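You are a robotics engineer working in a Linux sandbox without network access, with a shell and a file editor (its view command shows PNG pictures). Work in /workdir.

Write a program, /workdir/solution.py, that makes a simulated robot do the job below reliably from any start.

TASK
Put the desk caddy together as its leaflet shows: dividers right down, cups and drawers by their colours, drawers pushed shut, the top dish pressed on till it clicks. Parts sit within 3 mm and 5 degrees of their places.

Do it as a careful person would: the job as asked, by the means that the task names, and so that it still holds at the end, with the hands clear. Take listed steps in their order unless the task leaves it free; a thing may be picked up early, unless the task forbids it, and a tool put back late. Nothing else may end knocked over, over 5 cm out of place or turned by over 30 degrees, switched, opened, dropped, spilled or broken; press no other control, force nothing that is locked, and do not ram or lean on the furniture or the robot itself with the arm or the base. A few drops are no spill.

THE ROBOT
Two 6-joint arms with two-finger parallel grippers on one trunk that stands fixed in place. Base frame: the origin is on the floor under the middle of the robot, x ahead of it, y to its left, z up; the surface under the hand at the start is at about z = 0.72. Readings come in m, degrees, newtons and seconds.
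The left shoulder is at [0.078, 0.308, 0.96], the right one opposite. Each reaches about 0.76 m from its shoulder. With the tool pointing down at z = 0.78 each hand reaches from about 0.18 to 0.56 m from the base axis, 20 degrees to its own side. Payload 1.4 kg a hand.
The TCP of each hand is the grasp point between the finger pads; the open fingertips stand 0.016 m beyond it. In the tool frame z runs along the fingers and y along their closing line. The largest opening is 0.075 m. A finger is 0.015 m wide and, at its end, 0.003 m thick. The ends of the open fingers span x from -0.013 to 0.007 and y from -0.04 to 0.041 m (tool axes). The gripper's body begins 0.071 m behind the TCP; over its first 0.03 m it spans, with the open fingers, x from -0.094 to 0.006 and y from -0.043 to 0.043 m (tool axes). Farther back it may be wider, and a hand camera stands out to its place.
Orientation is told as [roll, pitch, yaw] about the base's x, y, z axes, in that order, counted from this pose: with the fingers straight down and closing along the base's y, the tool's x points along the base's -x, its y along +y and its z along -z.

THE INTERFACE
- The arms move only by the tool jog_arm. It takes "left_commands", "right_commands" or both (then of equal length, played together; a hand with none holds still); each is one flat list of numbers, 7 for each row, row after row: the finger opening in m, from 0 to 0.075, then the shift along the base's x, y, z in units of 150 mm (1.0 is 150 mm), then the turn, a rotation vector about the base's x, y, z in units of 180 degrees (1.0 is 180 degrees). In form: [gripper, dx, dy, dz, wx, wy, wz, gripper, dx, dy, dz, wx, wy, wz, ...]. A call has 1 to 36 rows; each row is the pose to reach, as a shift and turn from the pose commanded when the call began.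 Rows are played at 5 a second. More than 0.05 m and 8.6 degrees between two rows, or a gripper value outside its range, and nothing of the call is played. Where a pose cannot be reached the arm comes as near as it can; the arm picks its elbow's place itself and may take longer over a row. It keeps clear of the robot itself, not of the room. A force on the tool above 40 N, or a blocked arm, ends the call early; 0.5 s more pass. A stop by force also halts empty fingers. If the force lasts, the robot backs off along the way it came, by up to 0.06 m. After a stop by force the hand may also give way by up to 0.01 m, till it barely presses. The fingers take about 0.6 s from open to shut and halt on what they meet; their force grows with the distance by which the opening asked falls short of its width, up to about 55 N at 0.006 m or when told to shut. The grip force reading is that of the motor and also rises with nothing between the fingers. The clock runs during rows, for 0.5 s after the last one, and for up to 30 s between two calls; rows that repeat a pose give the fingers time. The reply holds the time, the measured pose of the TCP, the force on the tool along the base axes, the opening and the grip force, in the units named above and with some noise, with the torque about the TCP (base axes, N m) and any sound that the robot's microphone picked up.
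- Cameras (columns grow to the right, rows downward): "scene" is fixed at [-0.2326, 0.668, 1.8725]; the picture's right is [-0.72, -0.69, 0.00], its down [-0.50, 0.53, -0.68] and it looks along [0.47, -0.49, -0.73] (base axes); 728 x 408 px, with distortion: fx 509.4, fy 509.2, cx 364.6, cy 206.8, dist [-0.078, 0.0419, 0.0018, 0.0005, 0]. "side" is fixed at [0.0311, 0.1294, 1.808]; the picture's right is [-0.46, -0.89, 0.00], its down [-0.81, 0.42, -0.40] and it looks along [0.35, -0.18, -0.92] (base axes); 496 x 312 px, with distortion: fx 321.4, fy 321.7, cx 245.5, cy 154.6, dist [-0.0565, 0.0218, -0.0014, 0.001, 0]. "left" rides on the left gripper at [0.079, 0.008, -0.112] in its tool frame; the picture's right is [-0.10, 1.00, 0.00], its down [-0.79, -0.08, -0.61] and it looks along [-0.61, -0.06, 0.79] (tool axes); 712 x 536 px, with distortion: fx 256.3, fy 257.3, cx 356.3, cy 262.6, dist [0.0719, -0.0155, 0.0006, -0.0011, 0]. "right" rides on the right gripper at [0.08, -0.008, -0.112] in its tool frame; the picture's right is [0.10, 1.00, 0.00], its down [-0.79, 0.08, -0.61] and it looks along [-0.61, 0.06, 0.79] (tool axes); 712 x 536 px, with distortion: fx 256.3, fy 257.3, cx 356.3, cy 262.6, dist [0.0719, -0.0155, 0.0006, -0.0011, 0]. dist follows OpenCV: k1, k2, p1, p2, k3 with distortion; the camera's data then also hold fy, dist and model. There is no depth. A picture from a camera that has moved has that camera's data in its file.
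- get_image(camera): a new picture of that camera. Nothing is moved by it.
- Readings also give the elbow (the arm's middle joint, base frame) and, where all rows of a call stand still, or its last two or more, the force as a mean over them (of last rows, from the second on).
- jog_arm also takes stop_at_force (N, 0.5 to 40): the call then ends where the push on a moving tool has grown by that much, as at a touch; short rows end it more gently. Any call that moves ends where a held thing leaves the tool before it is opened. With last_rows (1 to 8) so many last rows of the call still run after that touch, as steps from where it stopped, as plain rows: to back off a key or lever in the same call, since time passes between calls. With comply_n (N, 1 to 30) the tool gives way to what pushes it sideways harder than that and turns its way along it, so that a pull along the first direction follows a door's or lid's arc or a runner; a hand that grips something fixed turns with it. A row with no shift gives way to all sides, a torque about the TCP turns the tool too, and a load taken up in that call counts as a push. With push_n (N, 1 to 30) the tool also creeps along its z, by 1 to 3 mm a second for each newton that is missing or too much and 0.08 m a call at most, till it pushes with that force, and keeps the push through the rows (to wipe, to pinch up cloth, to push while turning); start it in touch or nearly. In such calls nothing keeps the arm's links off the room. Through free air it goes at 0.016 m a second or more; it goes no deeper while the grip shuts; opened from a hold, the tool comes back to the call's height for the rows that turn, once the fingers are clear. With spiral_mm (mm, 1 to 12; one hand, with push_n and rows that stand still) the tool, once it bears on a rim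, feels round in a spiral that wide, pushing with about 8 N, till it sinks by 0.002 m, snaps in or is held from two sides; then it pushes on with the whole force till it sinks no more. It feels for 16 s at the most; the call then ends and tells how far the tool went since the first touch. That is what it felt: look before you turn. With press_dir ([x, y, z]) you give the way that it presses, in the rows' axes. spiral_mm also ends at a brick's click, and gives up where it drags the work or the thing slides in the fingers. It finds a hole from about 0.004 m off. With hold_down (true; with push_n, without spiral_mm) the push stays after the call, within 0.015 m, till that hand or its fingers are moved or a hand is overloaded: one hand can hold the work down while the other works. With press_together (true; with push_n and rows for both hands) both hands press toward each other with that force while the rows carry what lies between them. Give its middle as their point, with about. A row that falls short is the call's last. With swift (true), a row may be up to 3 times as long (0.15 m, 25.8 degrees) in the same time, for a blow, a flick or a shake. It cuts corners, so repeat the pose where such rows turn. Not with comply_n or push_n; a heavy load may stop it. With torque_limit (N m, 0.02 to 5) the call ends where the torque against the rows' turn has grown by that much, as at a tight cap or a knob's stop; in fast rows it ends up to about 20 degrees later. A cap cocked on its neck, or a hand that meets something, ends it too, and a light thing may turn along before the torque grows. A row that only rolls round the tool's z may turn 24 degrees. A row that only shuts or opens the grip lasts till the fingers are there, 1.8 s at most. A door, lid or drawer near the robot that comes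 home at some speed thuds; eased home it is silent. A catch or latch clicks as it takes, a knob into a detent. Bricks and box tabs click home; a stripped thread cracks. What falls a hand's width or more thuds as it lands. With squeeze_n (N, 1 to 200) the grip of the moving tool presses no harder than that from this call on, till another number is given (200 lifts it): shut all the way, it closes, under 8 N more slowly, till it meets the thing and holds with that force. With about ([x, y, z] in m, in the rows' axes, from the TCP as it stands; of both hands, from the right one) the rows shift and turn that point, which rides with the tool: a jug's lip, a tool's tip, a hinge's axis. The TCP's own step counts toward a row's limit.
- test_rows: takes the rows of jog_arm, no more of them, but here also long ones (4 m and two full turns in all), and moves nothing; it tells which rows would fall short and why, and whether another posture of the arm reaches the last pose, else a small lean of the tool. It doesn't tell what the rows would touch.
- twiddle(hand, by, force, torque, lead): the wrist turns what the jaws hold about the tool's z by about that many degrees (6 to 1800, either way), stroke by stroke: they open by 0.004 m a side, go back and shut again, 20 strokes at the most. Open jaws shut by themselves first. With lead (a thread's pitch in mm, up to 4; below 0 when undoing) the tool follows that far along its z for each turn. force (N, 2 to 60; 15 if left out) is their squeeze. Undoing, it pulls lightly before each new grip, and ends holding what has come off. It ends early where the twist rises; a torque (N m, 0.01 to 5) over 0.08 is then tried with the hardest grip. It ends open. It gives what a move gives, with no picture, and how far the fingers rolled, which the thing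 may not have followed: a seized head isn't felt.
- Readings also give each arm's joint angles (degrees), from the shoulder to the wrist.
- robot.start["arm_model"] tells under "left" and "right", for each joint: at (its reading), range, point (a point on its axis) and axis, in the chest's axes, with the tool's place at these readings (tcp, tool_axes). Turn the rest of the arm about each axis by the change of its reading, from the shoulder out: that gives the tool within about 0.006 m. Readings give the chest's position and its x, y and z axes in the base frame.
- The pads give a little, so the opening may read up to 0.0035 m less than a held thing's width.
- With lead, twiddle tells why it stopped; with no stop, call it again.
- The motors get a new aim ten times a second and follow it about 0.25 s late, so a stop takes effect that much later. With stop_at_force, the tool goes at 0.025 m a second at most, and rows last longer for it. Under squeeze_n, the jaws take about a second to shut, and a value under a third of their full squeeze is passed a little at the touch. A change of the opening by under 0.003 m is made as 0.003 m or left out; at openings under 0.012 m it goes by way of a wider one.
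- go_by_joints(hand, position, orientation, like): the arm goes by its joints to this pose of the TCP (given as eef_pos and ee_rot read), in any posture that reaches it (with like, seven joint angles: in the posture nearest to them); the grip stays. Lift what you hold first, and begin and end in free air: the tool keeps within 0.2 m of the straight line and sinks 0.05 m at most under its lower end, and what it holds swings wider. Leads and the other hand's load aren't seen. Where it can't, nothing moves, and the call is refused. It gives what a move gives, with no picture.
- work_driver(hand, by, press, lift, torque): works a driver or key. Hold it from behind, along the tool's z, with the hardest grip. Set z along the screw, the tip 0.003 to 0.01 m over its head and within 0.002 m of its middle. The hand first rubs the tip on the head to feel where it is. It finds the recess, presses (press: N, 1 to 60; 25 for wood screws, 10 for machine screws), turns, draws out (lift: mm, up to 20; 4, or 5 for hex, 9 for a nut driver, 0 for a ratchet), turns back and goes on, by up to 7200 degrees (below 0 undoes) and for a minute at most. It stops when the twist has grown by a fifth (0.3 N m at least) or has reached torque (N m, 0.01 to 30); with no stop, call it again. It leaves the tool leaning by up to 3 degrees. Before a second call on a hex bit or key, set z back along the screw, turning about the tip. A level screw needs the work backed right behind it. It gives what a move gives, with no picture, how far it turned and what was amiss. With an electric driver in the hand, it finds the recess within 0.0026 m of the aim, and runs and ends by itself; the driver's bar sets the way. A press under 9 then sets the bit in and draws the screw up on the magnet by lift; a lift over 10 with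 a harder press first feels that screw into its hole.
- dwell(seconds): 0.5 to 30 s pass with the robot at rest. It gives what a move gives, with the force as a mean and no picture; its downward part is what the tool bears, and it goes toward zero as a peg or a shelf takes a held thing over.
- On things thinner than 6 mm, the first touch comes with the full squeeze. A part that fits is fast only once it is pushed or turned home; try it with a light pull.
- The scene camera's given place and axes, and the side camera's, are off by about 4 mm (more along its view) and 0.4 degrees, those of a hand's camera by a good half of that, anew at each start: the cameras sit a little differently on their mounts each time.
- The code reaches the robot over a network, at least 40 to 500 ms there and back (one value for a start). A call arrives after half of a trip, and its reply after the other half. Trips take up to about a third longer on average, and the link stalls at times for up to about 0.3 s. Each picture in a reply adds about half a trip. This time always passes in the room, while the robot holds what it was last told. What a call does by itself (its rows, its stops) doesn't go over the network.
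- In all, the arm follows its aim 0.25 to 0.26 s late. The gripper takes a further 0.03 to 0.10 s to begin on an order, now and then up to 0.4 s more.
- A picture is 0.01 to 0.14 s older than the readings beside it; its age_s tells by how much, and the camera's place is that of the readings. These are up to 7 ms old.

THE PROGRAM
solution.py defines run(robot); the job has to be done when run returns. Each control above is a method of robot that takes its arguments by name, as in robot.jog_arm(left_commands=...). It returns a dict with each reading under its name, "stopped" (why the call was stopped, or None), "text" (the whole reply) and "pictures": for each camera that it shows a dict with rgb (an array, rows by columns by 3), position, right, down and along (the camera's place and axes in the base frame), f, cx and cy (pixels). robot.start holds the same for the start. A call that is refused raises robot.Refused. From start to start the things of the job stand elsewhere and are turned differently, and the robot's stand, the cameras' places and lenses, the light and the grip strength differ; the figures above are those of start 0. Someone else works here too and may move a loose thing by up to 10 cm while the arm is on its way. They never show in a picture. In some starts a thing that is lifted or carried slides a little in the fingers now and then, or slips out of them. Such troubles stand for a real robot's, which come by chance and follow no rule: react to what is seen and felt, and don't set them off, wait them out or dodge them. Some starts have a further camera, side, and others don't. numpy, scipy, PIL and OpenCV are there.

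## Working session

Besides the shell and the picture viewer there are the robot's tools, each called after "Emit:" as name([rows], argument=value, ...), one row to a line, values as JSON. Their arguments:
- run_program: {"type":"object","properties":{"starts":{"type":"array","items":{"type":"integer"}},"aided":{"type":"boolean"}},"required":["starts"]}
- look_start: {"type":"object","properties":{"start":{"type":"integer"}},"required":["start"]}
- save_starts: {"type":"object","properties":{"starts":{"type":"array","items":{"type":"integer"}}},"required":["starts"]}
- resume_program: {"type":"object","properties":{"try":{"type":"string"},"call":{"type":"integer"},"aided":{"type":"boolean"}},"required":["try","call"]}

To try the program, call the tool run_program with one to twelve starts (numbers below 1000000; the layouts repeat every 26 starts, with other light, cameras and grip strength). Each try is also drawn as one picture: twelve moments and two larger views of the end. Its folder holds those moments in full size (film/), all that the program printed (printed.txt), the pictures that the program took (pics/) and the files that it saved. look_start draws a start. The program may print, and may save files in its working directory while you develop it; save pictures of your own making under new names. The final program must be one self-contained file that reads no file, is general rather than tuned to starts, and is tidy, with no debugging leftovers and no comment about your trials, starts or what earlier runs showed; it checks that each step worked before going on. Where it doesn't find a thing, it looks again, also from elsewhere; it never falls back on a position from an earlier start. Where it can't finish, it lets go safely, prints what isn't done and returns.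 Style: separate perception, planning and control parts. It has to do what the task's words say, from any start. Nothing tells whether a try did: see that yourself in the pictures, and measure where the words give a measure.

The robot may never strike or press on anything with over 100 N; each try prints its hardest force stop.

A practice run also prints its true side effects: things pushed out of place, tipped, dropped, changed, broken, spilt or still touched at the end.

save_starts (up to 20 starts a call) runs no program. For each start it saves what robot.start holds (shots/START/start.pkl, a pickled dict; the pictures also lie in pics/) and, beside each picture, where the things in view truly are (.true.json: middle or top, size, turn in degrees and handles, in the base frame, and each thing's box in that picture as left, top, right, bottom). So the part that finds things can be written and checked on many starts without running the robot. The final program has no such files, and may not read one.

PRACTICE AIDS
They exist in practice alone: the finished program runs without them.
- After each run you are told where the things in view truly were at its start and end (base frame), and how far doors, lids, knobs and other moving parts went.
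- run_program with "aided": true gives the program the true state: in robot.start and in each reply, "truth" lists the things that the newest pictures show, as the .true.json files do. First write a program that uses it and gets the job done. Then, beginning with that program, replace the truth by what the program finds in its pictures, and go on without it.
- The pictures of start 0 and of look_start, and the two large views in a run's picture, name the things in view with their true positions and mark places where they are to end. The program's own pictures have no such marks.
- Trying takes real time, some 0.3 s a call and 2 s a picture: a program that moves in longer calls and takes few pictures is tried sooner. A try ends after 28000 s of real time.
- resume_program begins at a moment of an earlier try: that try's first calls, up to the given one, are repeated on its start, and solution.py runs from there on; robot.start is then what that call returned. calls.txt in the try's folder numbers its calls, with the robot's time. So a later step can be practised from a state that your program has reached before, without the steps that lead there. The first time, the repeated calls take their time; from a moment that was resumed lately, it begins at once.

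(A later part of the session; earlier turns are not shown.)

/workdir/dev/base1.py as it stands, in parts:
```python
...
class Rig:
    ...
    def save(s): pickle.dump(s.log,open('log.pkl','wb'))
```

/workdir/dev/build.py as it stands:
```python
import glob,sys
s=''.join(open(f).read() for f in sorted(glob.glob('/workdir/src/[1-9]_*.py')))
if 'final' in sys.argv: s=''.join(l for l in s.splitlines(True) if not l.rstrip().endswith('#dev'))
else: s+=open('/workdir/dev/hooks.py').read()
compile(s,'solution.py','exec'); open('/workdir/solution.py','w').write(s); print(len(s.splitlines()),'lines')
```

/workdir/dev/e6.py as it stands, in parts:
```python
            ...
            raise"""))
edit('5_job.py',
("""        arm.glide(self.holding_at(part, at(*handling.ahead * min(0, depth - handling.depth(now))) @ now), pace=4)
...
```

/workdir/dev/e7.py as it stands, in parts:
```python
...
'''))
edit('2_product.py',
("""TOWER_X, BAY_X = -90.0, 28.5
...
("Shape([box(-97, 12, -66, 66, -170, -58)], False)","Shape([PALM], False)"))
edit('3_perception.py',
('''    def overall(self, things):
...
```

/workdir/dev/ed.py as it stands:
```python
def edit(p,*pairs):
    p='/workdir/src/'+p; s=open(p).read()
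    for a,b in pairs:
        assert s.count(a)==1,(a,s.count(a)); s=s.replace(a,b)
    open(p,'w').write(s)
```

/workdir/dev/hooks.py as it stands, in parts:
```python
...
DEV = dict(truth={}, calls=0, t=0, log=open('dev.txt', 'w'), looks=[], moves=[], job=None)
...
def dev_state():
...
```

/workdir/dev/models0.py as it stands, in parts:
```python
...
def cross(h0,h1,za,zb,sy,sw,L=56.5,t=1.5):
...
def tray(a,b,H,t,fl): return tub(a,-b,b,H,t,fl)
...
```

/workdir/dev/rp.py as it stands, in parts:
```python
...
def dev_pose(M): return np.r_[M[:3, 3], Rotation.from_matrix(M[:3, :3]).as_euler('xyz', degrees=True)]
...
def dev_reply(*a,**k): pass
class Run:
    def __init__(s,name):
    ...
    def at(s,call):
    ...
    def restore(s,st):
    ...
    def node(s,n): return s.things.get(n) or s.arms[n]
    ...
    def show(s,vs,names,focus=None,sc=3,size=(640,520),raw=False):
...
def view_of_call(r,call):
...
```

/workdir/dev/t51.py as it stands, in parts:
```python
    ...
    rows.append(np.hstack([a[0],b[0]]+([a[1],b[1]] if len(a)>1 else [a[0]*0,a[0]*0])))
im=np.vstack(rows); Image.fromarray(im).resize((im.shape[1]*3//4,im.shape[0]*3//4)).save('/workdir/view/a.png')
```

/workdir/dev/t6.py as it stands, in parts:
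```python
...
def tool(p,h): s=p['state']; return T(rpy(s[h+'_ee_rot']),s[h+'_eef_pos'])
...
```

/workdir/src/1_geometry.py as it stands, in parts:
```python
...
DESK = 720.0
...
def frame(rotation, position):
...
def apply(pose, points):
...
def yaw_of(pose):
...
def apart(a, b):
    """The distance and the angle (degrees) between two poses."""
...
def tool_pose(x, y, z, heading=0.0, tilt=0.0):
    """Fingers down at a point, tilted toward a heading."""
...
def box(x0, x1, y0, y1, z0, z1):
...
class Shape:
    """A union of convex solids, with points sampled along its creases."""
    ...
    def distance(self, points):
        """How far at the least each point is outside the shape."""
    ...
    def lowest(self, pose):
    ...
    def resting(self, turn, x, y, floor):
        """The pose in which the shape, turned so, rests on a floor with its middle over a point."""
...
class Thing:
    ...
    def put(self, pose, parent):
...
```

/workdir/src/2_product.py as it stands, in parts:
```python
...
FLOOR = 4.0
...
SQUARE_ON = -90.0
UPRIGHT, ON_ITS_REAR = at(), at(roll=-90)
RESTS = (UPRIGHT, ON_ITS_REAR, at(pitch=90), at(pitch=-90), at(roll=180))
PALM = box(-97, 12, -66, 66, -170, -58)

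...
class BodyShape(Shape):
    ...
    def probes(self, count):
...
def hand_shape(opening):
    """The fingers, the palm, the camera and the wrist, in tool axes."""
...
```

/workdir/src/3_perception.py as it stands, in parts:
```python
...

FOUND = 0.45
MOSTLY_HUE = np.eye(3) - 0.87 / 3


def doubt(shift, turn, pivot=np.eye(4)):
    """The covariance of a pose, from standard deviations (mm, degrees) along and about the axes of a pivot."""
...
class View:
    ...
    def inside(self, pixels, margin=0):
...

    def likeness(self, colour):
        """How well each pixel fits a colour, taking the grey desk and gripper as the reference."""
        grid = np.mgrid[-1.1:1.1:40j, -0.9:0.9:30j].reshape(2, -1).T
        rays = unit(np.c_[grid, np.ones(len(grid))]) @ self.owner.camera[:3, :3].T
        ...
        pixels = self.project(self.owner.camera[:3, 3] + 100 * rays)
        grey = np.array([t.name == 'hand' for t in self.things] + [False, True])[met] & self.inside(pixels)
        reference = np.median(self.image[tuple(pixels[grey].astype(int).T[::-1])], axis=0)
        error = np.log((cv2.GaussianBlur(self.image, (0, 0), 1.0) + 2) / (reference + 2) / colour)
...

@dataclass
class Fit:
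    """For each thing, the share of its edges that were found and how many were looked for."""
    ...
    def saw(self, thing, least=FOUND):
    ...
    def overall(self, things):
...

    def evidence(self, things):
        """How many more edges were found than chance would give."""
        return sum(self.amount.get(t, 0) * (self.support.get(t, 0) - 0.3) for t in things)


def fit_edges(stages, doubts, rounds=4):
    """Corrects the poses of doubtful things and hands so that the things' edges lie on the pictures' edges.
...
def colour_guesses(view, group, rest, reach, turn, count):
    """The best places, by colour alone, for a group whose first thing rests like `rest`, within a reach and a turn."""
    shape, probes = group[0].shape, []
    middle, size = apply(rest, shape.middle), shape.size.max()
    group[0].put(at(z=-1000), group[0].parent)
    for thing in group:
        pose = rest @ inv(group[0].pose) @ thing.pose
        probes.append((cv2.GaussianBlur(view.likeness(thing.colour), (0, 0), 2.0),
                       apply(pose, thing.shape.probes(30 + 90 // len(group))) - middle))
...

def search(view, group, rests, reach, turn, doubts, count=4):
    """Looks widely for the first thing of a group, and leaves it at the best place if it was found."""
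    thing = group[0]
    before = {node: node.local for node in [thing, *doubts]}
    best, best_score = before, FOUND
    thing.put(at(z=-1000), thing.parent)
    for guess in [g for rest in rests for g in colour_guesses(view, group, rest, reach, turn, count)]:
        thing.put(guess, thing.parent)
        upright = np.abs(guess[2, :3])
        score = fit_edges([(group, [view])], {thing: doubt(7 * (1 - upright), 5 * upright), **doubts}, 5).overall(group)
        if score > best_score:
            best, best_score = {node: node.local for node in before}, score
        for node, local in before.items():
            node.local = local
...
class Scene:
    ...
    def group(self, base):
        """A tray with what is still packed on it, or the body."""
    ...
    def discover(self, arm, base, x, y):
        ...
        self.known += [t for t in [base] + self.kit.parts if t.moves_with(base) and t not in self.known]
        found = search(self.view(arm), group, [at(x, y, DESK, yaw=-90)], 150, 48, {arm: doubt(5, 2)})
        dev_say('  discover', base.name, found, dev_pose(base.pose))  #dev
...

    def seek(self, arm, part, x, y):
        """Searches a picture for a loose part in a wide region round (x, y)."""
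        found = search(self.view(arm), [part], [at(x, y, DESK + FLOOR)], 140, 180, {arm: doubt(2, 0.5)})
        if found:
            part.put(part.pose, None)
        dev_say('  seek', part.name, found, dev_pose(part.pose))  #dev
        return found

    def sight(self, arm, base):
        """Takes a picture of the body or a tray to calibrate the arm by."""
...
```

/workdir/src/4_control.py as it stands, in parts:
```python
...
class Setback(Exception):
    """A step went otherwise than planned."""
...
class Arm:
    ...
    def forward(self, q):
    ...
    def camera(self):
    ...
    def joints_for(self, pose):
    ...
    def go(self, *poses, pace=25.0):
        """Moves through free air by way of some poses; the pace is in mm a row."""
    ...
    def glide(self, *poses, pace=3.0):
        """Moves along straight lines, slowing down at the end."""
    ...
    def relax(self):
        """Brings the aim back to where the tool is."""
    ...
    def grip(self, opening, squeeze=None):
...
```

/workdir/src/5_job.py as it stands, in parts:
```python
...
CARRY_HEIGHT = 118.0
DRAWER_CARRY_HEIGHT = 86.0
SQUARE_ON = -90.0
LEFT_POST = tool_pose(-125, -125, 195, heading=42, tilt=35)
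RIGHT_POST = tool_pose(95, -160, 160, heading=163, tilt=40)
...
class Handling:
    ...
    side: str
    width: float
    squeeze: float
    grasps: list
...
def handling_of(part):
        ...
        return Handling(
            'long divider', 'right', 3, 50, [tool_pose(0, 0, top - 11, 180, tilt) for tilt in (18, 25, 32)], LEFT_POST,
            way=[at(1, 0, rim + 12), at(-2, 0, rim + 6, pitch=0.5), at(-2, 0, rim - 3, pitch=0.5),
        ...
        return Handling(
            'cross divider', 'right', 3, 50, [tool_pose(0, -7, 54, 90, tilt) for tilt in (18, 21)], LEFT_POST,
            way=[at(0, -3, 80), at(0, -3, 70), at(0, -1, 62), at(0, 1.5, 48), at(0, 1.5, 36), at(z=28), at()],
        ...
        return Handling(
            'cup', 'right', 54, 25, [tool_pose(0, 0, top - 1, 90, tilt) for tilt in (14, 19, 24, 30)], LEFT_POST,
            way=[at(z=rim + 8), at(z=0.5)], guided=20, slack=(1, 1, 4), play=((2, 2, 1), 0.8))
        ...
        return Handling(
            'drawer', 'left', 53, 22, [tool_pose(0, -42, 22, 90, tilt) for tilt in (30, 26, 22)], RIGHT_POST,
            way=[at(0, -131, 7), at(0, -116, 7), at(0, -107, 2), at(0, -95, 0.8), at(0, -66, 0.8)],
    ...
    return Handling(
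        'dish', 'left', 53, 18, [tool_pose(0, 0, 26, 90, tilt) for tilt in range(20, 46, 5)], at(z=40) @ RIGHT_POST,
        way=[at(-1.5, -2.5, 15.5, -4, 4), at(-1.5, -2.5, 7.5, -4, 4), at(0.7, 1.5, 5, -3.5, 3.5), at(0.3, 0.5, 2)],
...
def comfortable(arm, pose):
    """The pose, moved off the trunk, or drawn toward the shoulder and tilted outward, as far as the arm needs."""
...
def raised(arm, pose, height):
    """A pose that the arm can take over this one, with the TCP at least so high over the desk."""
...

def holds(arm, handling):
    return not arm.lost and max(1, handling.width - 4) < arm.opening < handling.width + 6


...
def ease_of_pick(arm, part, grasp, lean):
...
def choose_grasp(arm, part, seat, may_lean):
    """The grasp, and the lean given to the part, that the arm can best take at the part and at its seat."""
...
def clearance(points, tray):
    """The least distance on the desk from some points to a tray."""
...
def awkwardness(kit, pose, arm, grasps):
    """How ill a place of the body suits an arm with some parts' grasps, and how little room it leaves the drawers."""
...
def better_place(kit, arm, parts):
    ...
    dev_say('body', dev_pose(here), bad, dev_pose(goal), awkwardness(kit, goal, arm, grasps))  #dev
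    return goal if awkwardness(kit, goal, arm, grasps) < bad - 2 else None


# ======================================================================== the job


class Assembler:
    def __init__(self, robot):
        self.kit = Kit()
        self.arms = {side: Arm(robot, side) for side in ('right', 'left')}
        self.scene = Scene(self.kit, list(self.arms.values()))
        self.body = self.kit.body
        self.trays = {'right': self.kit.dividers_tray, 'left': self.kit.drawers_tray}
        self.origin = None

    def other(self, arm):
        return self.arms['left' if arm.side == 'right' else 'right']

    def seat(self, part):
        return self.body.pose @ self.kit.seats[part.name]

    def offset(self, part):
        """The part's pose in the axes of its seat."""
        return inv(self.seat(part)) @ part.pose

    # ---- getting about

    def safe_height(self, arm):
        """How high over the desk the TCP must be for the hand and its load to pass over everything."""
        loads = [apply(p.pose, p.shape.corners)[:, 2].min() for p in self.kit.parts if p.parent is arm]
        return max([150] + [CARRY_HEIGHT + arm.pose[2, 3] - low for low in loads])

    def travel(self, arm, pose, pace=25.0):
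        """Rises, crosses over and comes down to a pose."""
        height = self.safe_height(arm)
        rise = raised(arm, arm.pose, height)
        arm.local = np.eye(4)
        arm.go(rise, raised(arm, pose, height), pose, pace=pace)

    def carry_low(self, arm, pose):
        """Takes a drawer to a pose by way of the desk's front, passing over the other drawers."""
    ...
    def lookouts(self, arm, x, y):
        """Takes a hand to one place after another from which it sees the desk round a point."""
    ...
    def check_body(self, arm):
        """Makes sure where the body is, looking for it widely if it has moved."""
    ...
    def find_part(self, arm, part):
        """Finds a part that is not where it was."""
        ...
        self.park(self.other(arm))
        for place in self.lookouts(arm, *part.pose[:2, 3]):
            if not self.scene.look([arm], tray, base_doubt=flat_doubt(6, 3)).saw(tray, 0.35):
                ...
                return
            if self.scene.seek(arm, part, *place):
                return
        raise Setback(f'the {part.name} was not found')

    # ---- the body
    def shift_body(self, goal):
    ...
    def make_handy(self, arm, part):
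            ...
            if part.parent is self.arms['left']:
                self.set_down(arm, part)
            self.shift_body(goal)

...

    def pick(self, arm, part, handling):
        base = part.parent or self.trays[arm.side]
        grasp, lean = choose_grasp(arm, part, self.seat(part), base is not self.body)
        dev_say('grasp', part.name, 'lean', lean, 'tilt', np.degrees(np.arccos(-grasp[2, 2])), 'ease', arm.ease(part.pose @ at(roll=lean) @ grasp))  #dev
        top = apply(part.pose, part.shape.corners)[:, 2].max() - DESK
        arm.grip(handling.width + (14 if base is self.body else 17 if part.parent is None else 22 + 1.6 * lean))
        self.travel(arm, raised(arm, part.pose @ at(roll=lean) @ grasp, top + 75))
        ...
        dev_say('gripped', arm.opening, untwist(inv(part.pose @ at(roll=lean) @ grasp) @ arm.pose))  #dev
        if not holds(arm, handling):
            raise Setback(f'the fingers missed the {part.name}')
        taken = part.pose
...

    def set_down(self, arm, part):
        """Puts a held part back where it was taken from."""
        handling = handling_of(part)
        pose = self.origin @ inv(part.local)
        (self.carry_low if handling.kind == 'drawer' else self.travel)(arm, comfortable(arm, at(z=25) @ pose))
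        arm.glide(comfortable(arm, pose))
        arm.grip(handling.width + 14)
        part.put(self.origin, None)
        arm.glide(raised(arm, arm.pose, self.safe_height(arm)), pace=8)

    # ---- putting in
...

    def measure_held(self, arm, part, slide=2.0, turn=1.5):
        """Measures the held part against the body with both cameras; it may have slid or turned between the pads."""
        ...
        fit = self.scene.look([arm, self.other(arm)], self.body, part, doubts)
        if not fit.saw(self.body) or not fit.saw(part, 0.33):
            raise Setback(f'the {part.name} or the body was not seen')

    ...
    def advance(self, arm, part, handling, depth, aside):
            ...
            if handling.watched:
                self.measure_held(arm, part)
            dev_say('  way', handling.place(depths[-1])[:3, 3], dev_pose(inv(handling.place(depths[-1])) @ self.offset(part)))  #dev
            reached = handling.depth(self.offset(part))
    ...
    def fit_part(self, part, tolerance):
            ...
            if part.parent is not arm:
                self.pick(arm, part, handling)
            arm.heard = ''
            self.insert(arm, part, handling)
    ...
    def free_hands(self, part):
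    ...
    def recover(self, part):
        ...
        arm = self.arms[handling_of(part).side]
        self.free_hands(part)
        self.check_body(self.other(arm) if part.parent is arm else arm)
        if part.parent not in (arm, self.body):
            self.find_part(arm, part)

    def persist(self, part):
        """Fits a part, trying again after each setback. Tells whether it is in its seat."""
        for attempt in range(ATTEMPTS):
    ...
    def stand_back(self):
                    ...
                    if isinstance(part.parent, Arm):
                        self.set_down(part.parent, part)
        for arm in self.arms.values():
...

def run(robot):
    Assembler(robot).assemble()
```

```bash
cd /workdir/dev; cat > e8.py <<'EOF'
from ed import edit
edit('3_perception.py',
("""    group[0].put(at(z=-1000), group[0].parent)
""",""),
('''def search(view, group, rests, reach, turn, doubts, count=4):
    """Looks widely for the first thing of a group, and leaves it at the best place if it was found."""
    thing = group[0]
    before = {node: node.local for node in [thing, *doubts]}
    best, best_score = before, FOUND
''','''def search(view, group, rests, reach, turn, doubts, count=4, propped=0.0):
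    """Looks widely for the first thing of a group, and leaves it at the best place if it was found.

    It may be propped up on something, by so many mm and degrees."""
    thing = group[0]
    before = {node: node.local for node in [thing, *doubts]}
    best, most = before, 0
'''),
("""        upright = np.abs(guess[2, :3])
        score = fit_edges([(group, [view])], {thing: doubt(7 * (1 - upright), 5 * upright), **doubts}, 5).overall(group)
        if score > best_score:
            best, best_score = {node: node.local for node in before}, score
""","""        level = inv(guess) @ at(*apply(guess, thing.shape.middle))
        unsure = doubt((7, 7, propped), (propped, propped, 5), level)
        fit = fit_edges([(group, [view])], {thing: unsure, **doubts}, 5)
        dev_guess(thing, guess, fit, group)  #dev
        if fit.overall(group) > FOUND and fit.evidence(group) > most:
            best, most = {node: node.local for node in before}, fit.evidence(group)
"""),
("[at(x, y, DESK, yaw=-90)], 150","[at(x, y, DESK, yaw=SQUARE_ON)], 150"),
('''    def seek(self, arm, part, x, y):
        """Searches a picture for a loose part in a wide region round (x, y)."""
        found = search(self.view(arm), [part], [at(x, y, DESK + FLOOR)], 140, 180, {arm: doubt(2, 0.5)})
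''','''    def seek(self, arm, part, x, y, reach):
        """Searches a picture for a loose part, whichever way up, within a reach of (x, y)."""
        turns = [at(yaw=yaw) @ rest for rest in RESTS for yaw in (SQUARE_ON, -SQUARE_ON)
                 if yaw == SQUARE_ON or not (part.shape.symmetric and rest is UPRIGHT)]
        rests = [part.shape.resting(turn, x, y, DESK + FLOOR) for turn in turns]
        view = self.view(arm)
        dev_seek(view, part, x, y, reach)  #dev
        found = search(view, [part], rests, reach, 90, {arm: doubt(2, 0.5)}, 2, 3.0)
'''),
("dev_say('  seek', part.name, found, dev_pose(part.pose))","dev_found(part, found)"))
edit('5_job.py',
("SQUARE_ON = -90.0\n",""),
("    width: float\n",""),
("'right', 3, 50, [tool_pose(0, 0, top - 11","'right', 50, [tool_pose(0, 0, top - 11"),
("'right', 3, 50, [tool_pose(0, -7","'right', 50, [tool_pose(0, -7"),
("'right', 54, 25,","'right', 25,"),("'left', 53, 22,","'left', 22,"),("'left', 53, 18,","'left', 18,"),
('''def holds(arm, handling):
    return not arm.lost and max(1, handling.width - 4) < arm.opening < handling.width + 6
''','''def span(part, grasp):
    """How wide a part is between the fingers."""
    return part.shape.size[np.abs(grasp[:3, 1]).argmax()]


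def holds(arm, part, grasp):
    return not arm.lost and max(1, span(part, grasp) - 4) < arm.opening < span(part, grasp) + 6
'''),
('''    return goal if awkwardness(kit, goal, arm, grasps) < bad - 2 else None
''','''    return goal if awkwardness(kit, goal, arm, grasps) < bad - 2 else None


def rest_of(pose):
    """On which of its faces a part lies."""
    return max(RESTS, key=lambda rest: rest[2, :3] @ pose[2, :3])


class Righting:
    """Plans one pick and put-down that leaves a fallen or badly turned part nearer to being fit to pick up."""

    def __init__(self, kit, arm, part):
        self.arm, self.part = arm, part
        self.trays = kit.dividers_tray, kit.drawers_tray
        others = [thing for thing in (kit.body, *self.trays, *kit.parts) if thing is not part]
        self.obstacles = np.vstack([apply(thing.pose, thing.shape.points[::5]) for thing in others])

    def next_rest(self, rest):
        """How the part lies after a quarter turn toward upright, about an axis that the fingers can span."""
        across = np.abs(np.cross(rest[2, :3], UPRIGHT[2, :3])) @ self.part.shape.size
        return UPRIGHT if 1 < across < 60 else ON_ITS_REAR

    def grasps(self, rest, following):
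        """Grasps at the edge about which the part is turned that clear the desk both ways that it is to lie."""
        shape, up, aside = self.part.shape, rest[2, :3], self.next_rest(rest)[2, :3]
        if not 1 < np.abs(np.cross(up, aside)) @ shape.size < 60:
            return []
        inset = np.clip(shape.size - 22, 0, 12) + 10 * (shape.size > 100)
        edge = frame(np.c_[-aside, np.cross(aside, up), up], shape.middle + (up + aside) * (shape.size / 2 - inset))
        grasps = [edge @ tool_pose(0, 0, 0, tilt=tilt) @ at(yaw=flip) for tilt in range(-20, 66, 5) for flip in (0, 180)]
        return [grasp for grasp in grasps
                if all(hand_shape(0).lowest(shape.resting(r, 0, 0, 0) @ grasp) > 2 for r in (rest, following))]

    def room(self, shape, pose):
        near = self.obstacles[norm(self.obstacles - pose[:3, 3], axis=1) < norm(shape.corners, axis=1).max() + 20]
        return shape.distance(apply(inv(pose), near)).min(initial=20)

    def strain(self, pose, grasp):
        """How near to a limit of the arm or to other things the hand comes in a grasp of the part at a pose."""
        ease = self.arm.ease(pose @ grasp)
        room = self.room(hand_shape(span(self.part, grasp) + 16), pose @ grasp) if ease > 2 else -np.inf
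        return (max(0, 15 - ease) / 10) ** 2 + (max(0, 10 - room) / 8) ** 2 if room > -3 else np.inf

    def places(self, rest):
        """Free places on the near part of the desk and the trays, where the part may lie in a certain way."""
        shape = self.part.shape
        bounds = Shape([box(*np.c_[shape.low, shape.high].ravel())], False)
        for x, y, yaw in itertools.product((335, 370, 405, 440), range(0, 380, 35), range(0, 360, 30)):
            point = np.array([[x, y * self.arm.sign, DESK]])
            floor = DESK + FLOOR * any(clearance(point, tray) < 0 for tray in self.trays)
            pose = shape.resting(at(yaw=yaw) @ rest, *point[0, :2], floor)
            if self.room(bounds, pose) > 8:
                yield pose

    def plan(self):
        """The grasp and the new place, or None. A part that can't be raised as it lies is turned on the level first."""
        start, rest = self.part.pose, rest_of(self.part.pose)
        for following in (rest,) if rest is UPRIGHT else (self.next_rest(rest), rest):
            picks = sorted(((self.strain(start, g), g) for g in self.grasps(rest, following)), key=lambda p: p[0])
            picks = [(strain, grasp) for strain, grasp in picks[:8] if strain < np.inf]
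            later = (handling_of(self.part).grasps if following is UPRIGHT
                     else self.grasps(following, self.next_rest(following)))
            best = np.inf, None
            for pose in self.places(following) if picks and later else ():
                cost, k = min((strain + self.strain(pose, grasp), k) for k, (strain, grasp) in enumerate(picks))
                cost += (apart(start, pose)[0] / 250) ** 2
                if cost < best[0]:
                    cost += min(self.strain(pose, grasp) for grasp in later)
                if cost < best[0]:
                    best = cost, (picks[k][1], pose)
            if best[1]:
                dev_say('righting', best[0], 'pick', dev_tool(self.arm, start @ best[1][0]), 'put', dev_tool(self.arm, best[1][1] @ best[1][0]), dev_pose(best[1][1]))  #dev
                return best[1]
        return None
'''),
('''    def safe_height(self, arm):
        """How high over the desk the TCP must be for the hand and its load to pass over everything."""
        loads = [apply(p.pose, p.shape.corners)[:, 2].min() for p in self.kit.parts if p.parent is arm]
        return max([150] + [CARRY_HEIGHT + arm.pose[2, 3] - low for low in loads])

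    def travel(self, arm, pose, pace=25.0):
        """Rises, crosses over and comes down to a pose."""
        height = self.safe_height(arm)
        rise = raised(arm, arm.pose, height)
        arm.local = np.eye(4)
        arm.go(rise, raised(arm, pose, height), pose, pace=pace)
''','''    def safe_height(self, arm, *poses):
        """How high over the desk the TCP must be, turned as it is or as some poses are, to pass over everything."""
        loads = itertools.product([p for p in self.kit.parts if p.parent is arm], [arm.pose, *poses])
        return max([150] + [CARRY_HEIGHT + tool[2, 3] - p.shape.lowest(tool @ p.local) for p, tool in loads])

    def travel(self, arm, pose):
        """Rises, crosses over and comes down to a pose."""
        height = self.safe_height(arm, pose)
        rise = raised(arm, arm.pose, height)
        arm.local = np.eye(4)
        over = raised(arm, pose, height)
        halfway = arm.forward((arm.joints_for(rise) + arm.joints_for(over)) / 2 + arm.offsets)
        hump = [raised(arm, halfway, height)] if halfway[2, 3] < DESK + height - 25 else []
        arm.go(rise, *hump, over, pose)
'''),
('''            if self.scene.seek(arm, part, *place):
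                return
        raise Setback(f'the {part.name} was not found')
''','''            if self.scene.seek(arm, part, *place, 140):
                x, y, z = apply(part.pose, part.shape.middle)
                self.travel(arm, comfortable(arm, tool_pose(x - 25, y, z + 90, tilt=8)))
                if self.scene.seek(arm, part, x, y, 25):
                    return
        raise Setback(f'the {part.name} was not found')
'''),
("self.lookouts(arm, *part.pose[:2, 3]):","self.lookouts(arm, *apply(part.pose, part.shape.middle)[:2]):"),
("""                self.set_down(arm, part)
            self.shift_body(goal)""","""                self.set_down(arm, part, self.origin)
            self.shift_body(goal)"""),
("""    def pick(self, arm, part, handling):
        base = part.parent or self.trays[arm.side]
        grasp, lean = choose_grasp(arm, part, self.seat(part), base is not self.body)
""","""    def pick(self, arm, part, grasp, lean=0):
        handling, base = handling_of(part), part.parent or self.trays[arm.side]
"""),
("arm.grip(handling.width + (14 if","arm.grip(span(part, grasp) + (14 if"),
("        if not holds(arm, handling):\n            raise","        if not holds(arm, part, grasp):\n            raise"),
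('''    def set_down(self, arm, part):
        """Puts a held part back where it was taken from."""
        handling = handling_of(part)
        pose = self.origin @ inv(part.local)
        (self.carry_low if handling.kind == 'drawer' else self.travel)(arm, comfortable(arm, at(z=25) @ pose))
        arm.glide(comfortable(arm, pose))
        arm.grip(handling.width + 14)
        part.put(self.origin, None)
        arm.glide(raised(arm, arm.pose, self.safe_height(arm)), pace=8)
''','''    def set_down(self, arm, part, place):
        """Puts a held part down at a place on the desk or a tray."""
        pose = place @ inv(part.local)
        low = handling_of(part).kind == 'drawer' and apart(part.pose, place)[1] < 30
        (self.carry_low if low else self.travel)(arm, comfortable(arm, at(z=25) @ pose))
        arm.glide(comfortable(arm, at(z=-2) @ pose))
        arm.relax()
        arm.grip(arm.opening + 15)
        part.put(place, None)
        arm.glide(raised(arm, arm.pose, self.safe_height(arm)), pace=8)

    def set_right(self, arm, part):
        """Finds a loose part, and stands it up or turns it till it can be picked up as it has to be."""
        for _ in range(5):
            self.find_part(arm, part)
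            upright = rest_of(part.pose) is UPRIGHT
            ease = max(ease_of_pick(arm, part, grasp, 0) for grasp in handling_of(part).grasps)
            plan = None if upright and (part.parent or ease > 2) else Righting(self.kit, arm, part).plan()
            if plan is None:
                break
            self.pick(arm, part, plan[0])
            self.set_down(arm, part, plan[1])
        if not upright:
            raise Setback(f'the {part.name} has fallen over and cannot be stood up')
'''),
("        arm.grip(handling.width + 14)\n        arm.glide(raised(arm, at(z=45)","        arm.grip(span(part, handling.grasps[0]) + 14)\n        arm.glide(raised(arm, at(z=45)"),
("                self.pick(arm, part, handling)\n","                self.pick(arm, part, *choose_grasp(arm, part, self.seat(part), part.parent is not self.body))\n"),
("not holds(arm, handling):\n                inside","not holds(arm, part, inv(part.local)):\n                inside"),
("""        self.free_hands(part)
        self.check_body(self.other(arm) if part.parent is arm else arm)
        if part.parent not in (arm, self.body):
            self.find_part(arm, part)
""","""        self.free_hands(part)
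        if part.parent is arm and rest_of(self.origin) is not UPRIGHT:
            self.set_down(arm, part, self.origin)
        self.check_body(self.other(arm) if part.parent is arm else arm)
        if part.parent not in (arm, self.body):
            self.set_right(arm, part)
"""),
("self.set_down(part.parent, part)","self.set_down(part.parent, part, self.origin)"),
("not fit.saw(part, 0.33):\n            raise Setback(f'the {part.name} or the body","not fit.saw(part, least):\n            raise Setback(f'the {part.name} or the body"),
("def measure_held(self, arm, part, slide=2.0, turn=1.5):","def measure_held(self, arm, part, slide=2.0, turn=1.5, least=0.33):"),
("""            self.measure_held(arm, part)
            self.aim_part(arm, part, handling, handling.way[-1])""","""            self.measure_held(arm, part, least=0.25)
            self.aim_part(arm, part, handling, handling.way[-1])"""),
)
s=open('hooks.py').read()
s=s.replace("def run(robot):",'''def dev_tool(arm, T): return f"{T[:3, 3].round()} tilt {np.degrees(np.arccos(-T[2, 2])):.0f} camlow {T[2, 0] < 0} ease {arm.ease(T):.0f}"
def dev_guess(thing, guess, fit, group): DEV.setdefault('guesses', []).append((round(fit.evidence(group), 1), round(fit.overall(group), 2), thing.pose))
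def dev_seek(view, part, x, y, reach):
    DEV['guesses'] = []; h = view.owner.side
    DEV['looks'].append(dict(kind='seek', call=DEV['calls'], pics={h: DEV['pic_' + h]}, after=dev_state(), before=None, truth=dict(DEV['truth']), support={}, seek=(part.name, x, y, reach)))
def dev_found(part, found):
    t = (DEV['truth'].get(part.name) or [{}])[0]; top = sorted(DEV['guesses'], key=lambda g: -g[0]); best = top[0][2]
    rival = next((g for g in top if abs(g[2][:3, 2] @ best[:3, 2] - 1) > .3 or abs(g[2][2, :3] @ best[2, :3]) < .7), top[-1])
    dev_say('  seek', part.name, found, top[0][:2], 'rival', rival[:2], 'mid', apply(part.pose, part.shape.middle), 'up', part.pose[2, :3], 'z', part.pose[:3, 2], 'TRUE', t.get('centre'), t.get('yaw'), t.get('tilt'))
def run(robot):''')
open('hooks.py','w').write(s)
s=open('rp.py').read().replace("class Run:","def dev_guess(*a): pass\ndef dev_seek(*a): pass\ndef dev_found(*a): pass\ndef dev_tool(arm, T): return f'{T[:3, 3].round()} tilt {np.degrees(np.arccos(-T[2, 2])):.0f} camlow {T[2, 0] < 0} ease {arm.ease(T):.0f}'\nclass Run:")
open('rp.py','w').write(s)
EOF
python3 e8.py; python3 build.py; cat > t61.py <<'EOF'
exec(open('/workdir/dev/rp.py').read())
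import time
R=Run('032_start77'); G=[]
def dev_guess(thing, guess, fit, group): G.append((round(fit.evidence(group), 1), round(fit.overall(group), 2), thing.pose))
def dev_say(*a): print(*a)
part=R.things['pink cup']; arm=R.arms['right']
for c in (263,266,269,272,275):
    R.restore(R.at(c-1)['after']); v=view_of_call(R,c); R.scene.view=lambda a:v; G.clear(); t=time.time()
    f=R.scene.seek(arm,part,400,-320,140); print(c,f,round(time.time()-t,1))
    for e,o,P in sorted(G,key=lambda g:-g[0])[:5]: print('   ',e,o,apply(P,part.shape.middle).round(),'up',P[2,:3].round(1),'z',P[:3,2].round(1))
t=time.time(); Righting(R.kit,arm,part).plan(); print(time.time()-t)
EOF
OMP_NUM_THREADS=1 python3 t61.py
```

```text
1765 lines
263 True 19.1
    32.6 0.56 [ 390. -309.  753.] up [-1. -0. -0.] z [-0.4 -0.9 -0. ]
    32.4 0.56 [ 390. -309.  753.] up [ 1.   0.1 -0. ] z [-0.4 -0.9 -0. ]
    31.4 0.64 [ 392. -309.  751.] up [-1.  0.  0.] z [0.3 0.9 0. ]
    31.4 0.64 [ 392. -310.  751.] up [ 1. -0.  0.] z [0.3 0.9 0. ]
    31.3 0.64 [ 392. -309.  751.] up [ 1. -0.  0.] z [0.3 0.9 0. ]
266 True 18.9
    25.3 0.54 [ 390. -309.  753.] up [-1. -0. -0.] z [-0.3 -0.9 -0. ]
    23.8 0.53 [ 390. -309.  753.] up [ 1.  0. -0.] z [-0.4 -0.9 -0. ]
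    23.3 0.57 [ 392. -309.  752.] up [ 1. -0.  0.] z [0.3 0.9 0. ]
    23.0 0.57 [ 392. -308.  752.] up [-1.  0.  0.] z [0.3 0.9 0. ]
    22.9 0.57 [ 392. -308.  751.] up [ 1. -0.  0.] z [0.3 0.9 0. ]
269 True 19.3
    29.5 0.63 [ 392. -305.  751.] up [-1.  0.  0.] z [0.3 0.9 0. ]
    29.5 0.63 [ 392. -305.  751.] up [ 1. -0.  0.] z [0.3 0.9 0. ]
    29.1 0.62 [ 392. -306.  751.] up [-1.  0. -0.] z [ 0.3  0.9 -0. ]
    22.3 0.53 [ 392. -305.  752.] up [-1.  -0.1 -0. ] z [-0.4 -0.9 -0. ]
    20.7 0.51 [ 392. -306.  752.] up [ 1. -0. -0.] z [-0.4 -0.9 -0. ]
272 True 19.3
    35.4 0.65 [ 393. -309.  750.] up [ 1. -0.  0.] z [0.3 0.9 0. ]
    35.3 0.65 [ 392. -310.  750.] up [-1.  0.  0.] z [0.3 0.9 0. ]
    26.2 0.52 [ 391. -310.  752.] up [-1.  -0.  -0.1] z [-0.3 -0.9 -0.1]
    25.8 0.52 [ 390. -310.  752.] up [ 1.   0.  -0.1] z [-0.3 -0.9 -0.1]
    25.6 0.52 [ 392. -309.  752.] up [-1.  -0.  -0.1] z [-0.3 -0.9 -0.1]
275 True 19.5
    24.6 0.52 [ 390. -307.  753.] up [-1. -0. -0.] z [-0.4 -0.9 -0. ]
    24.0 0.52 [ 390. -307.  753.] up [ 1.  0. -0.] z [-0.4 -0.9 -0. ]
    23.9 0.51 [ 390. -307.  753.] up [ 1.  0. -0.] z [-0.4 -0.9 -0. ]
    23.6 0.51 [ 390. -307.  753.] up [-1. -0. -0.] z [-0.3 -0.9 -0. ]
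    23.0 0.58 [ 392. -308.  750.] up [ 1. -0.  0.] z [0.3 0.9 0. ]
righting 0.014889751590384467 pick [ 382. -331.  767.] tilt 41 camlow False ease 40 put [ 390. -280.  786.] tilt 50 camlow True ease 16 [ 405. -280.  724.    0.    0.    0.]
0.8976840972900391
```

```bash
cd /workdir/dev; cat > t62.py <<'EOF'
exec(open('/workdir/dev/rp.py').read())
R=Run('032_start77'); part=R.things['pink cup']; out=[]
for c in (263,266,269,272,275):
    R.restore(R.at(c-1)['after']); v=view_of_call(R,c); part.put(at(392,-309,713),None)
    out.append(R.show([v],['pink cup'],sc=3,size=(300,300),raw=True)[0][...,::-1]); print(v.owner.camera[:3,3])
print(dev_pose(R.kit.dividers_tray.pose))
Image.fromarray(np.hstack(out)).save('/workdir/view/a.png')
EOF
OMP_NUM_THREADS=1 python3 t62.py
```

```text
[ 168.7  -336.24 1059.85]
[ 118.35 -334.71 1059.86]
[ 170.   -244.65 1058.11]
[ 170.57 -423.85 1058.6 ]
[ 230.02 -335.38 1058.56]
[ 471.47 -349.35  720.      0.     -0.    -99.53]
```

View /workdir/view/a.png

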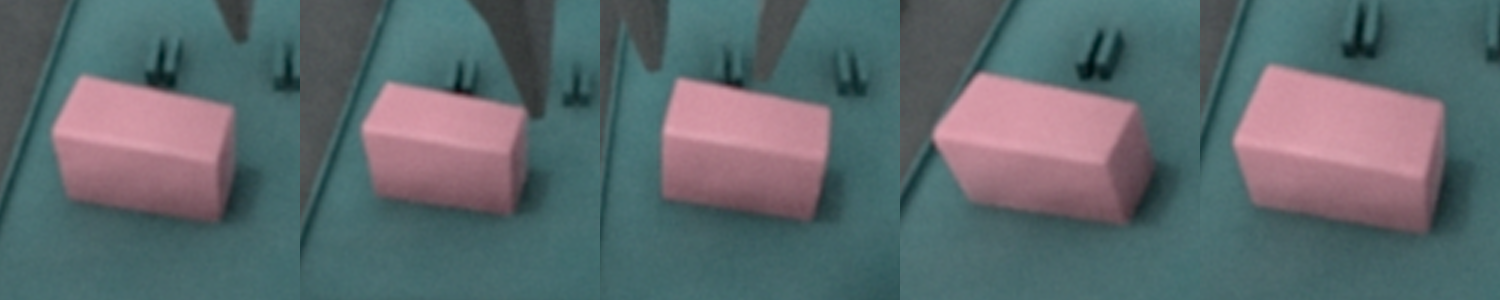

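```bash
cd /workdir/dev; cat > e9.py <<'EOF'
from ed import edit
import re
p='/workdir/src/3_perception.py'; s=open(p).read()
a=s.index('def search('); b=s.index('@dataclass\nclass Sighting')
s=s[:a]+'''def try_guesses(view, group, guesses, arm_doubt, propped=0.0):
    """Fits a group from each guess of its first thing's pose, which may be propped up by so many mm and degrees.

    Gives each fit, with the pose and the hand's correction that go with it, and changes nothing."""
    thing, arm = group[0], view.owner
    before, results = (thing.local, arm.local), []
    for guess in guesses:
        thing.put(guess, thing.parent)
        level = inv(guess) @ at(*apply(guess, thing.shape.middle))
        doubts = {thing: doubt((7, 7, propped), (propped, propped, 5), level), arm: arm_doubt}
        results.append((fit_edges([(group, [view])], doubts, 5), thing.pose, arm.local))
        dev_guess(thing, results[-1][0], group)  #dev
        thing.local, arm.local = before
    return results


def search(view, group, guesses, arm_doubt, propped=0.0):
    """Moves a group's first thing to the best of some guesses, if it is found at any. Tells whether it was."""
    results = try_guesses(view, group, guesses, arm_doubt, propped)
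    fit, pose, correction = max(results, key=lambda result: result[0].overall(group))
    if fit.overall(group) > FOUND:
        group[0].put(pose, group[0].parent)
        view.owner.local = correction
    return fit.overall(group) > FOUND


def flips(shape, pose):
    """The ways in which a part can lie in the box that it fills at a pose; one with like ends faces the robot."""
    poses = [pose @ at(*shape.middle) @ turn @ at(*-shape.middle)
             for turn in (at(), at(yaw=180), at(roll=180), at(pitch=180))]
    return [p for p in poses if p[2, 1] < 0.7 and not (shape.symmetric and p[2, 2] > 0.7 and p[0, 1] < 0)]


'''+s[b:]
a=s.index('        found = search(self.view(arm), group'); b=s.index('    def sight(')
s=s[:a]+'''        view = self.view(arm)
        guesses = colour_guesses(view, group, at(x, y, DESK, yaw=SQUARE_ON), 150, 48, 4)
        found = search(view, group, guesses, doubt(5, 2))
        dev_say('  discover', base.name, found, dev_pose(base.pose))  #dev
        return found

    def seek(self, arm, part, x, y):
        """Searches a picture for a loose part, whichever way up, in a wide region round (x, y)."""
        view = self.view(arm)
        dev_seek(view, part, x, y)  #dev
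        guesses = [flip for rest in (UPRIGHT, ON_ITS_REAR, ON_ITS_SIDE)
                   for guess in colour_guesses(view, [part], part.shape.resting(rest, x, y, DESK + FLOOR), 140, 90, 3)
                   for flip in flips(part.shape, guess)]
        found = search(view, [part], guesses, doubt(2, 0.5), PROPPED)
        if found:
            part.put(part.pose, None)
        dev_found(part, found)  #dev
        return found

    def weigh(self, arm, part, poses):
        """Refines some poses that a loose part may have by a new picture, and gives the fit of each."""
        view = self.view(arm)
        dev_seek(view, part, poses)  #dev
        fits, poses, _ = zip(*try_guesses(view, [part], poses, doubt(2, 0.5), PROPPED))
        dev_say('  weigh', [(round(f.support.get(part, 0), 2), round(f.amount.get(part, 0))) for f in fits])  #dev
        return fits, poses

'''+s[b:]
open(p,'w').write(s)
edit('3_perception.py',
("FOUND = 0.45\n","FOUND = 0.45\nPROPPED = 3.0\n"),
('''    def evidence(self, things):
        """How many more edges were found than chance would give."""
        return sum(self.amount.get(t, 0) * (self.support.get(t, 0) - 0.3) for t in things)
''','''    def evidence(self, thing):
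        """How many more of a thing's edges were found than it takes."""
        return self.amount.get(thing, 0) * (self.support.get(thing, 0) - FOUND)
'''),
("""    shape, probes = group[0].shape, []
    middle, size = apply(rest, shape.middle), shape.size.max()
    for thing in group:
        pose = rest @ inv(group[0].pose) @ thing.pose
        probes.append((cv2.GaussianBlur(view.likeness(thing.colour), (0, 0), 2.0),
""","""    shape, probes = group[0].shape, []
    middle, size = apply(rest, shape.middle), shape.size.max()
    for thing in group:
        pose = rest @ inv(group[0].pose) @ thing.pose
        probes.append((cv2.GaussianBlur(view.likeness(thing.colour, group), (0, 0), 2.0),
"""),
('''    def likeness(self, colour):
        """How well each pixel fits a colour, taking the grey desk and gripper as the reference."""
''','''    def likeness(self, colour, missing):
        """How well each pixel fits a colour, taking the grey desk and gripper as the reference.

        The missing things may be anywhere, so the place where they were counts as desk."""
'''),
("""        grey = np.array([t.name == 'hand' for t in self.things] + [False, True])[met] & self.inside(pixels)
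""","""        grey = np.array([t.name == 'hand' or t in missing for t in self.things] + [False, True])[met]
        grey &= self.inside(pixels)
"""))
edit('2_product.py',("""UPRIGHT, ON_ITS_REAR = at(), at(roll=-90)
RESTS = (UPRIGHT, ON_ITS_REAR, at(pitch=90), at(pitch=-90), at(roll=180))
""","""UPRIGHT, ON_ITS_REAR, ON_ITS_SIDE = at(), at(roll=-90), at(pitch=90)
RESTS = (UPRIGHT, ON_ITS_REAR, ON_ITS_SIDE, at(pitch=-90), at(roll=180))
"""))
edit('5_job.py',
('''            if self.scene.seek(arm, part, *place, 140):
                x, y, z = apply(part.pose, part.shape.middle)
                self.travel(arm, comfortable(arm, tool_pose(x - 25, y, z + 90, tilt=8)))
                if self.scene.seek(arm, part, x, y, 25):
                    return
        raise Setback(f'the {part.name} was not found')
''','''            if self.scene.seek(arm, part, *place) and self.inspect(arm, part):
                return
        raise Setback(f'the {part.name} was not found')

    def inspect(self, arm, part):
        """Looks at a loose part from three sides, to tell its top from its bottom and its front from its rear."""
        poses, votes = flips(part.shape, part.pose), 0
        spot = at(*apply(part.pose, part.shape.middle)[:2], DESK)
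        for heading in (-60, 60, 0):
            self.travel(arm, comfortable(arm, spot @ at(yaw=heading) @ tool_pose(-50, 0, 150, tilt=10)))
            fits, poses = self.scene.weigh(arm, part, poses)
            votes += np.array([fit.evidence(part) for fit in fits])
        part.put(poses[votes.argmax()], None)
        dev_inspected(part, votes)  #dev
        return votes.max() > 0
'''))
s=open('hooks.py').read()
a=s.index('def dev_guess'); b=s.index('def run(robot)')
s=s[:a]+'''def dev_guess(thing, fit, group): DEV.setdefault('guesses', []).append(round(fit.overall(group), 2))
def dev_seek(view, part, *a):
    DEV['guesses'] = []; h = view.owner.side
    DEV['looks'].append(dict(kind='seek', call=DEV['calls'], pics={h: DEV['pic_' + h]}, after=dev_state(), before=None, truth=dict(DEV['truth']), support={}, seek=(part.name, *a)))
def dev_where(part):
    t = (DEV['truth'].get(part.name) or [{}])[0]
    return f"mid {apply(part.pose, part.shape.middle)} up {part.pose[2, :3]} z {part.pose[:3, 2]} yaw {yaw_of(part.pose):.0f} TRUE {t.get('centre')} {t.get('yaw')} {t.get('tilt')}"
def dev_found(part, found): dev_say('  seek', part.name, found, max(DEV['guesses']) * 100, dev_where(part))
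def dev_inspected(part, votes): dev_say('  inspected', votes, dev_where(part))
'''+s[b:]
open('hooks.py','w').write(s)
s=open('rp.py').read().replace("class Run:","def dev_inspected(*a): pass\nclass Run:")
open('rp.py','w').write(s)
EOF
python3 e9.py; python3 build.py; sed -n '/def likeness/,/return np.exp/p' ../src/3_perception.py
```

```text
1799 lines
    def likeness(self, colour, missing):
        """How well each pixel fits a colour, taking the grey desk and gripper as the reference.

        The missing things may be anywhere, so the place where they were counts as desk."""
        grid = np.mgrid[-1.1:1.1:40j, -0.9:0.9:30j].reshape(2, -1).T
        rays = unit(np.c_[grid, np.ones(len(grid))]) @ self.owner.camera[:3, :3].T
        met = self.trace(rays)[1]
        pixels = self.project(self.owner.camera[:3, 3] + 100 * rays)
        grey = np.array([t.name == 'hand' or t in missing for t in self.things] + [False, True])[met]
        grey &= self.inside(pixels)
        reference = np.median(self.image[tuple(pixels[grey].astype(int).T[::-1])], axis=0)
        error = np.log((cv2.GaussianBlur(self.image, (0, 0), 1.0) + 2) / (reference + 2) / colour)
        hue = np.log(colour) - np.log(colour).mean()
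        bright = error.mean(2)
        along = error @ unit(hue)
        aside = error @ np.cross(unit(hue), unit(np.ones(3)))
        return np.exp(-0.5 * ((bright / 0.55) ** 2 + (along / (0.05 + 0.4 * norm(hue))) ** 2
```

```bash
cd /workdir/dev; cat > x_drop.py <<'EOF'
def drop(job,part,rng,height,tip):
    h=handling_of(part); arm=job.arms[h.side]
    job.pick(arm,part,*choose_grasp(arm,part,job.seat(part),False))
    p=arm.pose; z=rng.uniform(*height)
    for _ in range(20):
        goal=at(*p[:2,3]+rng.uniform(-10,10,2),p[2,3]+z-25,rng.uniform(-tip,tip),rng.uniform(-tip,tip),rng.uniform(-50,50))@at(*-p[:3,3])@p
        if arm.ease(goal)>3: break
    arm.glide(at(z=z-25)@p,goal,pace=8); arm.grip(75); part.put(part.pose,None)
def trial(job,part,n):
    arm=job.arms[handling_of(part).side]; c=DEV['calls']
    for k in range(3):
        try:
            job.recover(part); break
        except Setback as e: print('setback',e); dev_say('SETBACK',e)
    print(n,part.name,c,DEV['calls'],dev_where(part)[-45:]); dev_say('RESULT',dev_where(part))
def experiment(job,things):
    rng=np.random.default_rng(SEED)
    for n,(name,height,tip) in enumerate(PLAN):
        part=things[name]
        if height: drop(job,part,rng,height,tip)
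        trial(job,part,n)
EOF
mk(){ (cat x_drop.py; echo "SEED=$3; PLAN=$4") > /tmp/x.py; python3 mkres.py $1 $2 /tmp/x.py; }; declare -f mk > mk.sh; mk 032_start77 259 1 "[('pink cup',None,0)]+[('pink cup',(60,115),35)]*5"
```

```text
1799 lines
```

Emit:
resume_program(try="032_start77", call=259, aided=true)

```text
start 77: the program ran to its end; ended at 848 s after 137 calls; force stops 0; side effects: none; picture: runs/033_start77/film.png
truly, at the start (base frame, m): caddy body middle [0.493, -0.036, 0.77], turned -104.0 degrees; low long divider middle [0.571, -0.332, 0.751], turned -96.0 degrees; tall long divider middle [0.621, -0.337, 0.759], turned -96.0 degrees; sloped cross divider middle [0.484, -0.287, 0.762], turned -96.0 degrees; sloped cross divider middle [0.476, -0.356, 0.762], turned -96.0 degrees; blue pen cup middle [0.376, -0.264, 0.773], turned -96.0 degrees; pink clip cup middle [0.366, -0.354, 0.761], turned -96.0 degrees; red caddy drawer middle [0.375, 0.269, 0.737], turned -93.0 degrees; yellow caddy drawer middle [0.371, 0.183, 0.737], turned -93.0 degrees; green caddy drawer middle [0.53, 0.261, 0.737], turned -93.0 degrees; caddy top dish middle [0.528, 0.175, 0.735], turned -93.0 degrees; caddy drawers tray middle [0.449, 0.222, 0.725], turned -93.0 degrees; caddy dividers tray middle [0.492, -0.323, 0.729], turned -96.0 degrees; packet of large gloves middle [0.611, 0.442, 0.723], its own corners [[0.498, 0.349, 0.721], [0.613, 0.355, 0.72], [0.613, 0.53, 0.72], [0.499, 0.534, 0.726]], 75% lying open; loose stack of plastic gloves middle [0.584, -0.548, 0.723], its own corners [[0.527, -0.481, 0.722], [0.524, -0.614, 0.723], [0.664, -0.604, 0.723], [0.644, -0.473, 0.722]], 100% lying open
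truly, at the end (base frame, m): caddy body middle [0.495, -0.032, 0.77], turned -87.0 degrees; low long divider middle [0.477, -0.061, 0.751], turned -87.0 degrees; tall long divider middle [0.515, -0.059, 0.759], turned -87.0 degrees; sloped cross divider middle [0.495, -0.031, 0.762], turned -87.0 degrees; sloped cross divider middle [0.498, -0.089, 0.762], turned -87.0 degrees; blue pen cup middle [0.534, -0.057, 0.773], turned -87.0 degrees; pink clip cup middle [0.527, -0.202, 0.742], turned 82.0 degrees; red caddy drawer middle [0.375, 0.269, 0.737], turned -93.0 degrees; yellow caddy drawer middle [0.371, 0.183, 0.737], turned -93.0 degrees; green caddy drawer middle [0.53, 0.261, 0.737], turned -93.0 degrees; caddy top dish middle [0.528, 0.175, 0.735], turned -93.0 degrees; caddy dividers tray middle [0.492, -0.322, 0.729], turned -96.0 degrees; caddy drawers tray middle [0.449, 0.222, 0.725], turned -93.0 degrees; loose stack of plastic gloves middle [0.584, -0.548, 0.723], its own corners [[0.527, -0.481, 0.722], [0.524, -0.614, 0.723], [0.664, -0.604, 0.723], [0.644, -0.473, 0.722]], 100% lying open; packet of large gloves middle [0.611, 0.442, 0.723], its own corners [[0.498, 0.349, 0.721], [0.613, 0.355, 0.72], [0.613, 0.53, 0.72], [0.499, 0.534, 0.726]], 75% lying open; desk caddy leaflet middle [0.799, -0.239, 0.853], turned -92.0 degrees
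truly, parts that move: upper organiser drawer slides from 0 (shut) to 145 (open) mm: 0 at the start, 0 to 0 on the way, 0 at the end; lower organiser drawer slides from 0 (shut) to 145 (open) mm: 0 at the start, 0 to 0 on the way, 0 at the end
0 pink cup 259 311 yaw -150 TRUE [0.392, -0.326, 0.761] -149.0 0
setback the pink cup was not found
setback the pink cup was not found
setback the pink cup was not found
1 pink cup 324 393  yaw -161 TRUE [0.527, -0.202, 0.742] 82.0 88
CRASH    if height: drop(job,part,rng,height,tip)
               ~~~~^^^^^^^^^^^^^^^^^^^^^^^^^
  File "solution.py", line 1820, in drop
    job.pick(arm,part,*choose_grasp(arm,part,job.seat(part),False))
    ~~~~~~~~^^^^^^^^^^^^^^^^^^^^^^^^^^^^^^^^^^^^^^^^^^^^^^^^^^^^^^^
  File "solution.py", line 1449, in pick
    self.close_in(arm, base, part, at(roll=lean) @ grasp, top + 55)
    ~~~~~~~~~~~~~^^^^^^^^^^^^^^^^^^^^^^^^^^^^^^^^^^^^^^^^^^^^^^^^^^
  File "solution.py", line 1436, in close_in
    raise Setback(f'the {thing.name} is not where it was')
<run_path>.Setback: the pink cup is not where it was
```

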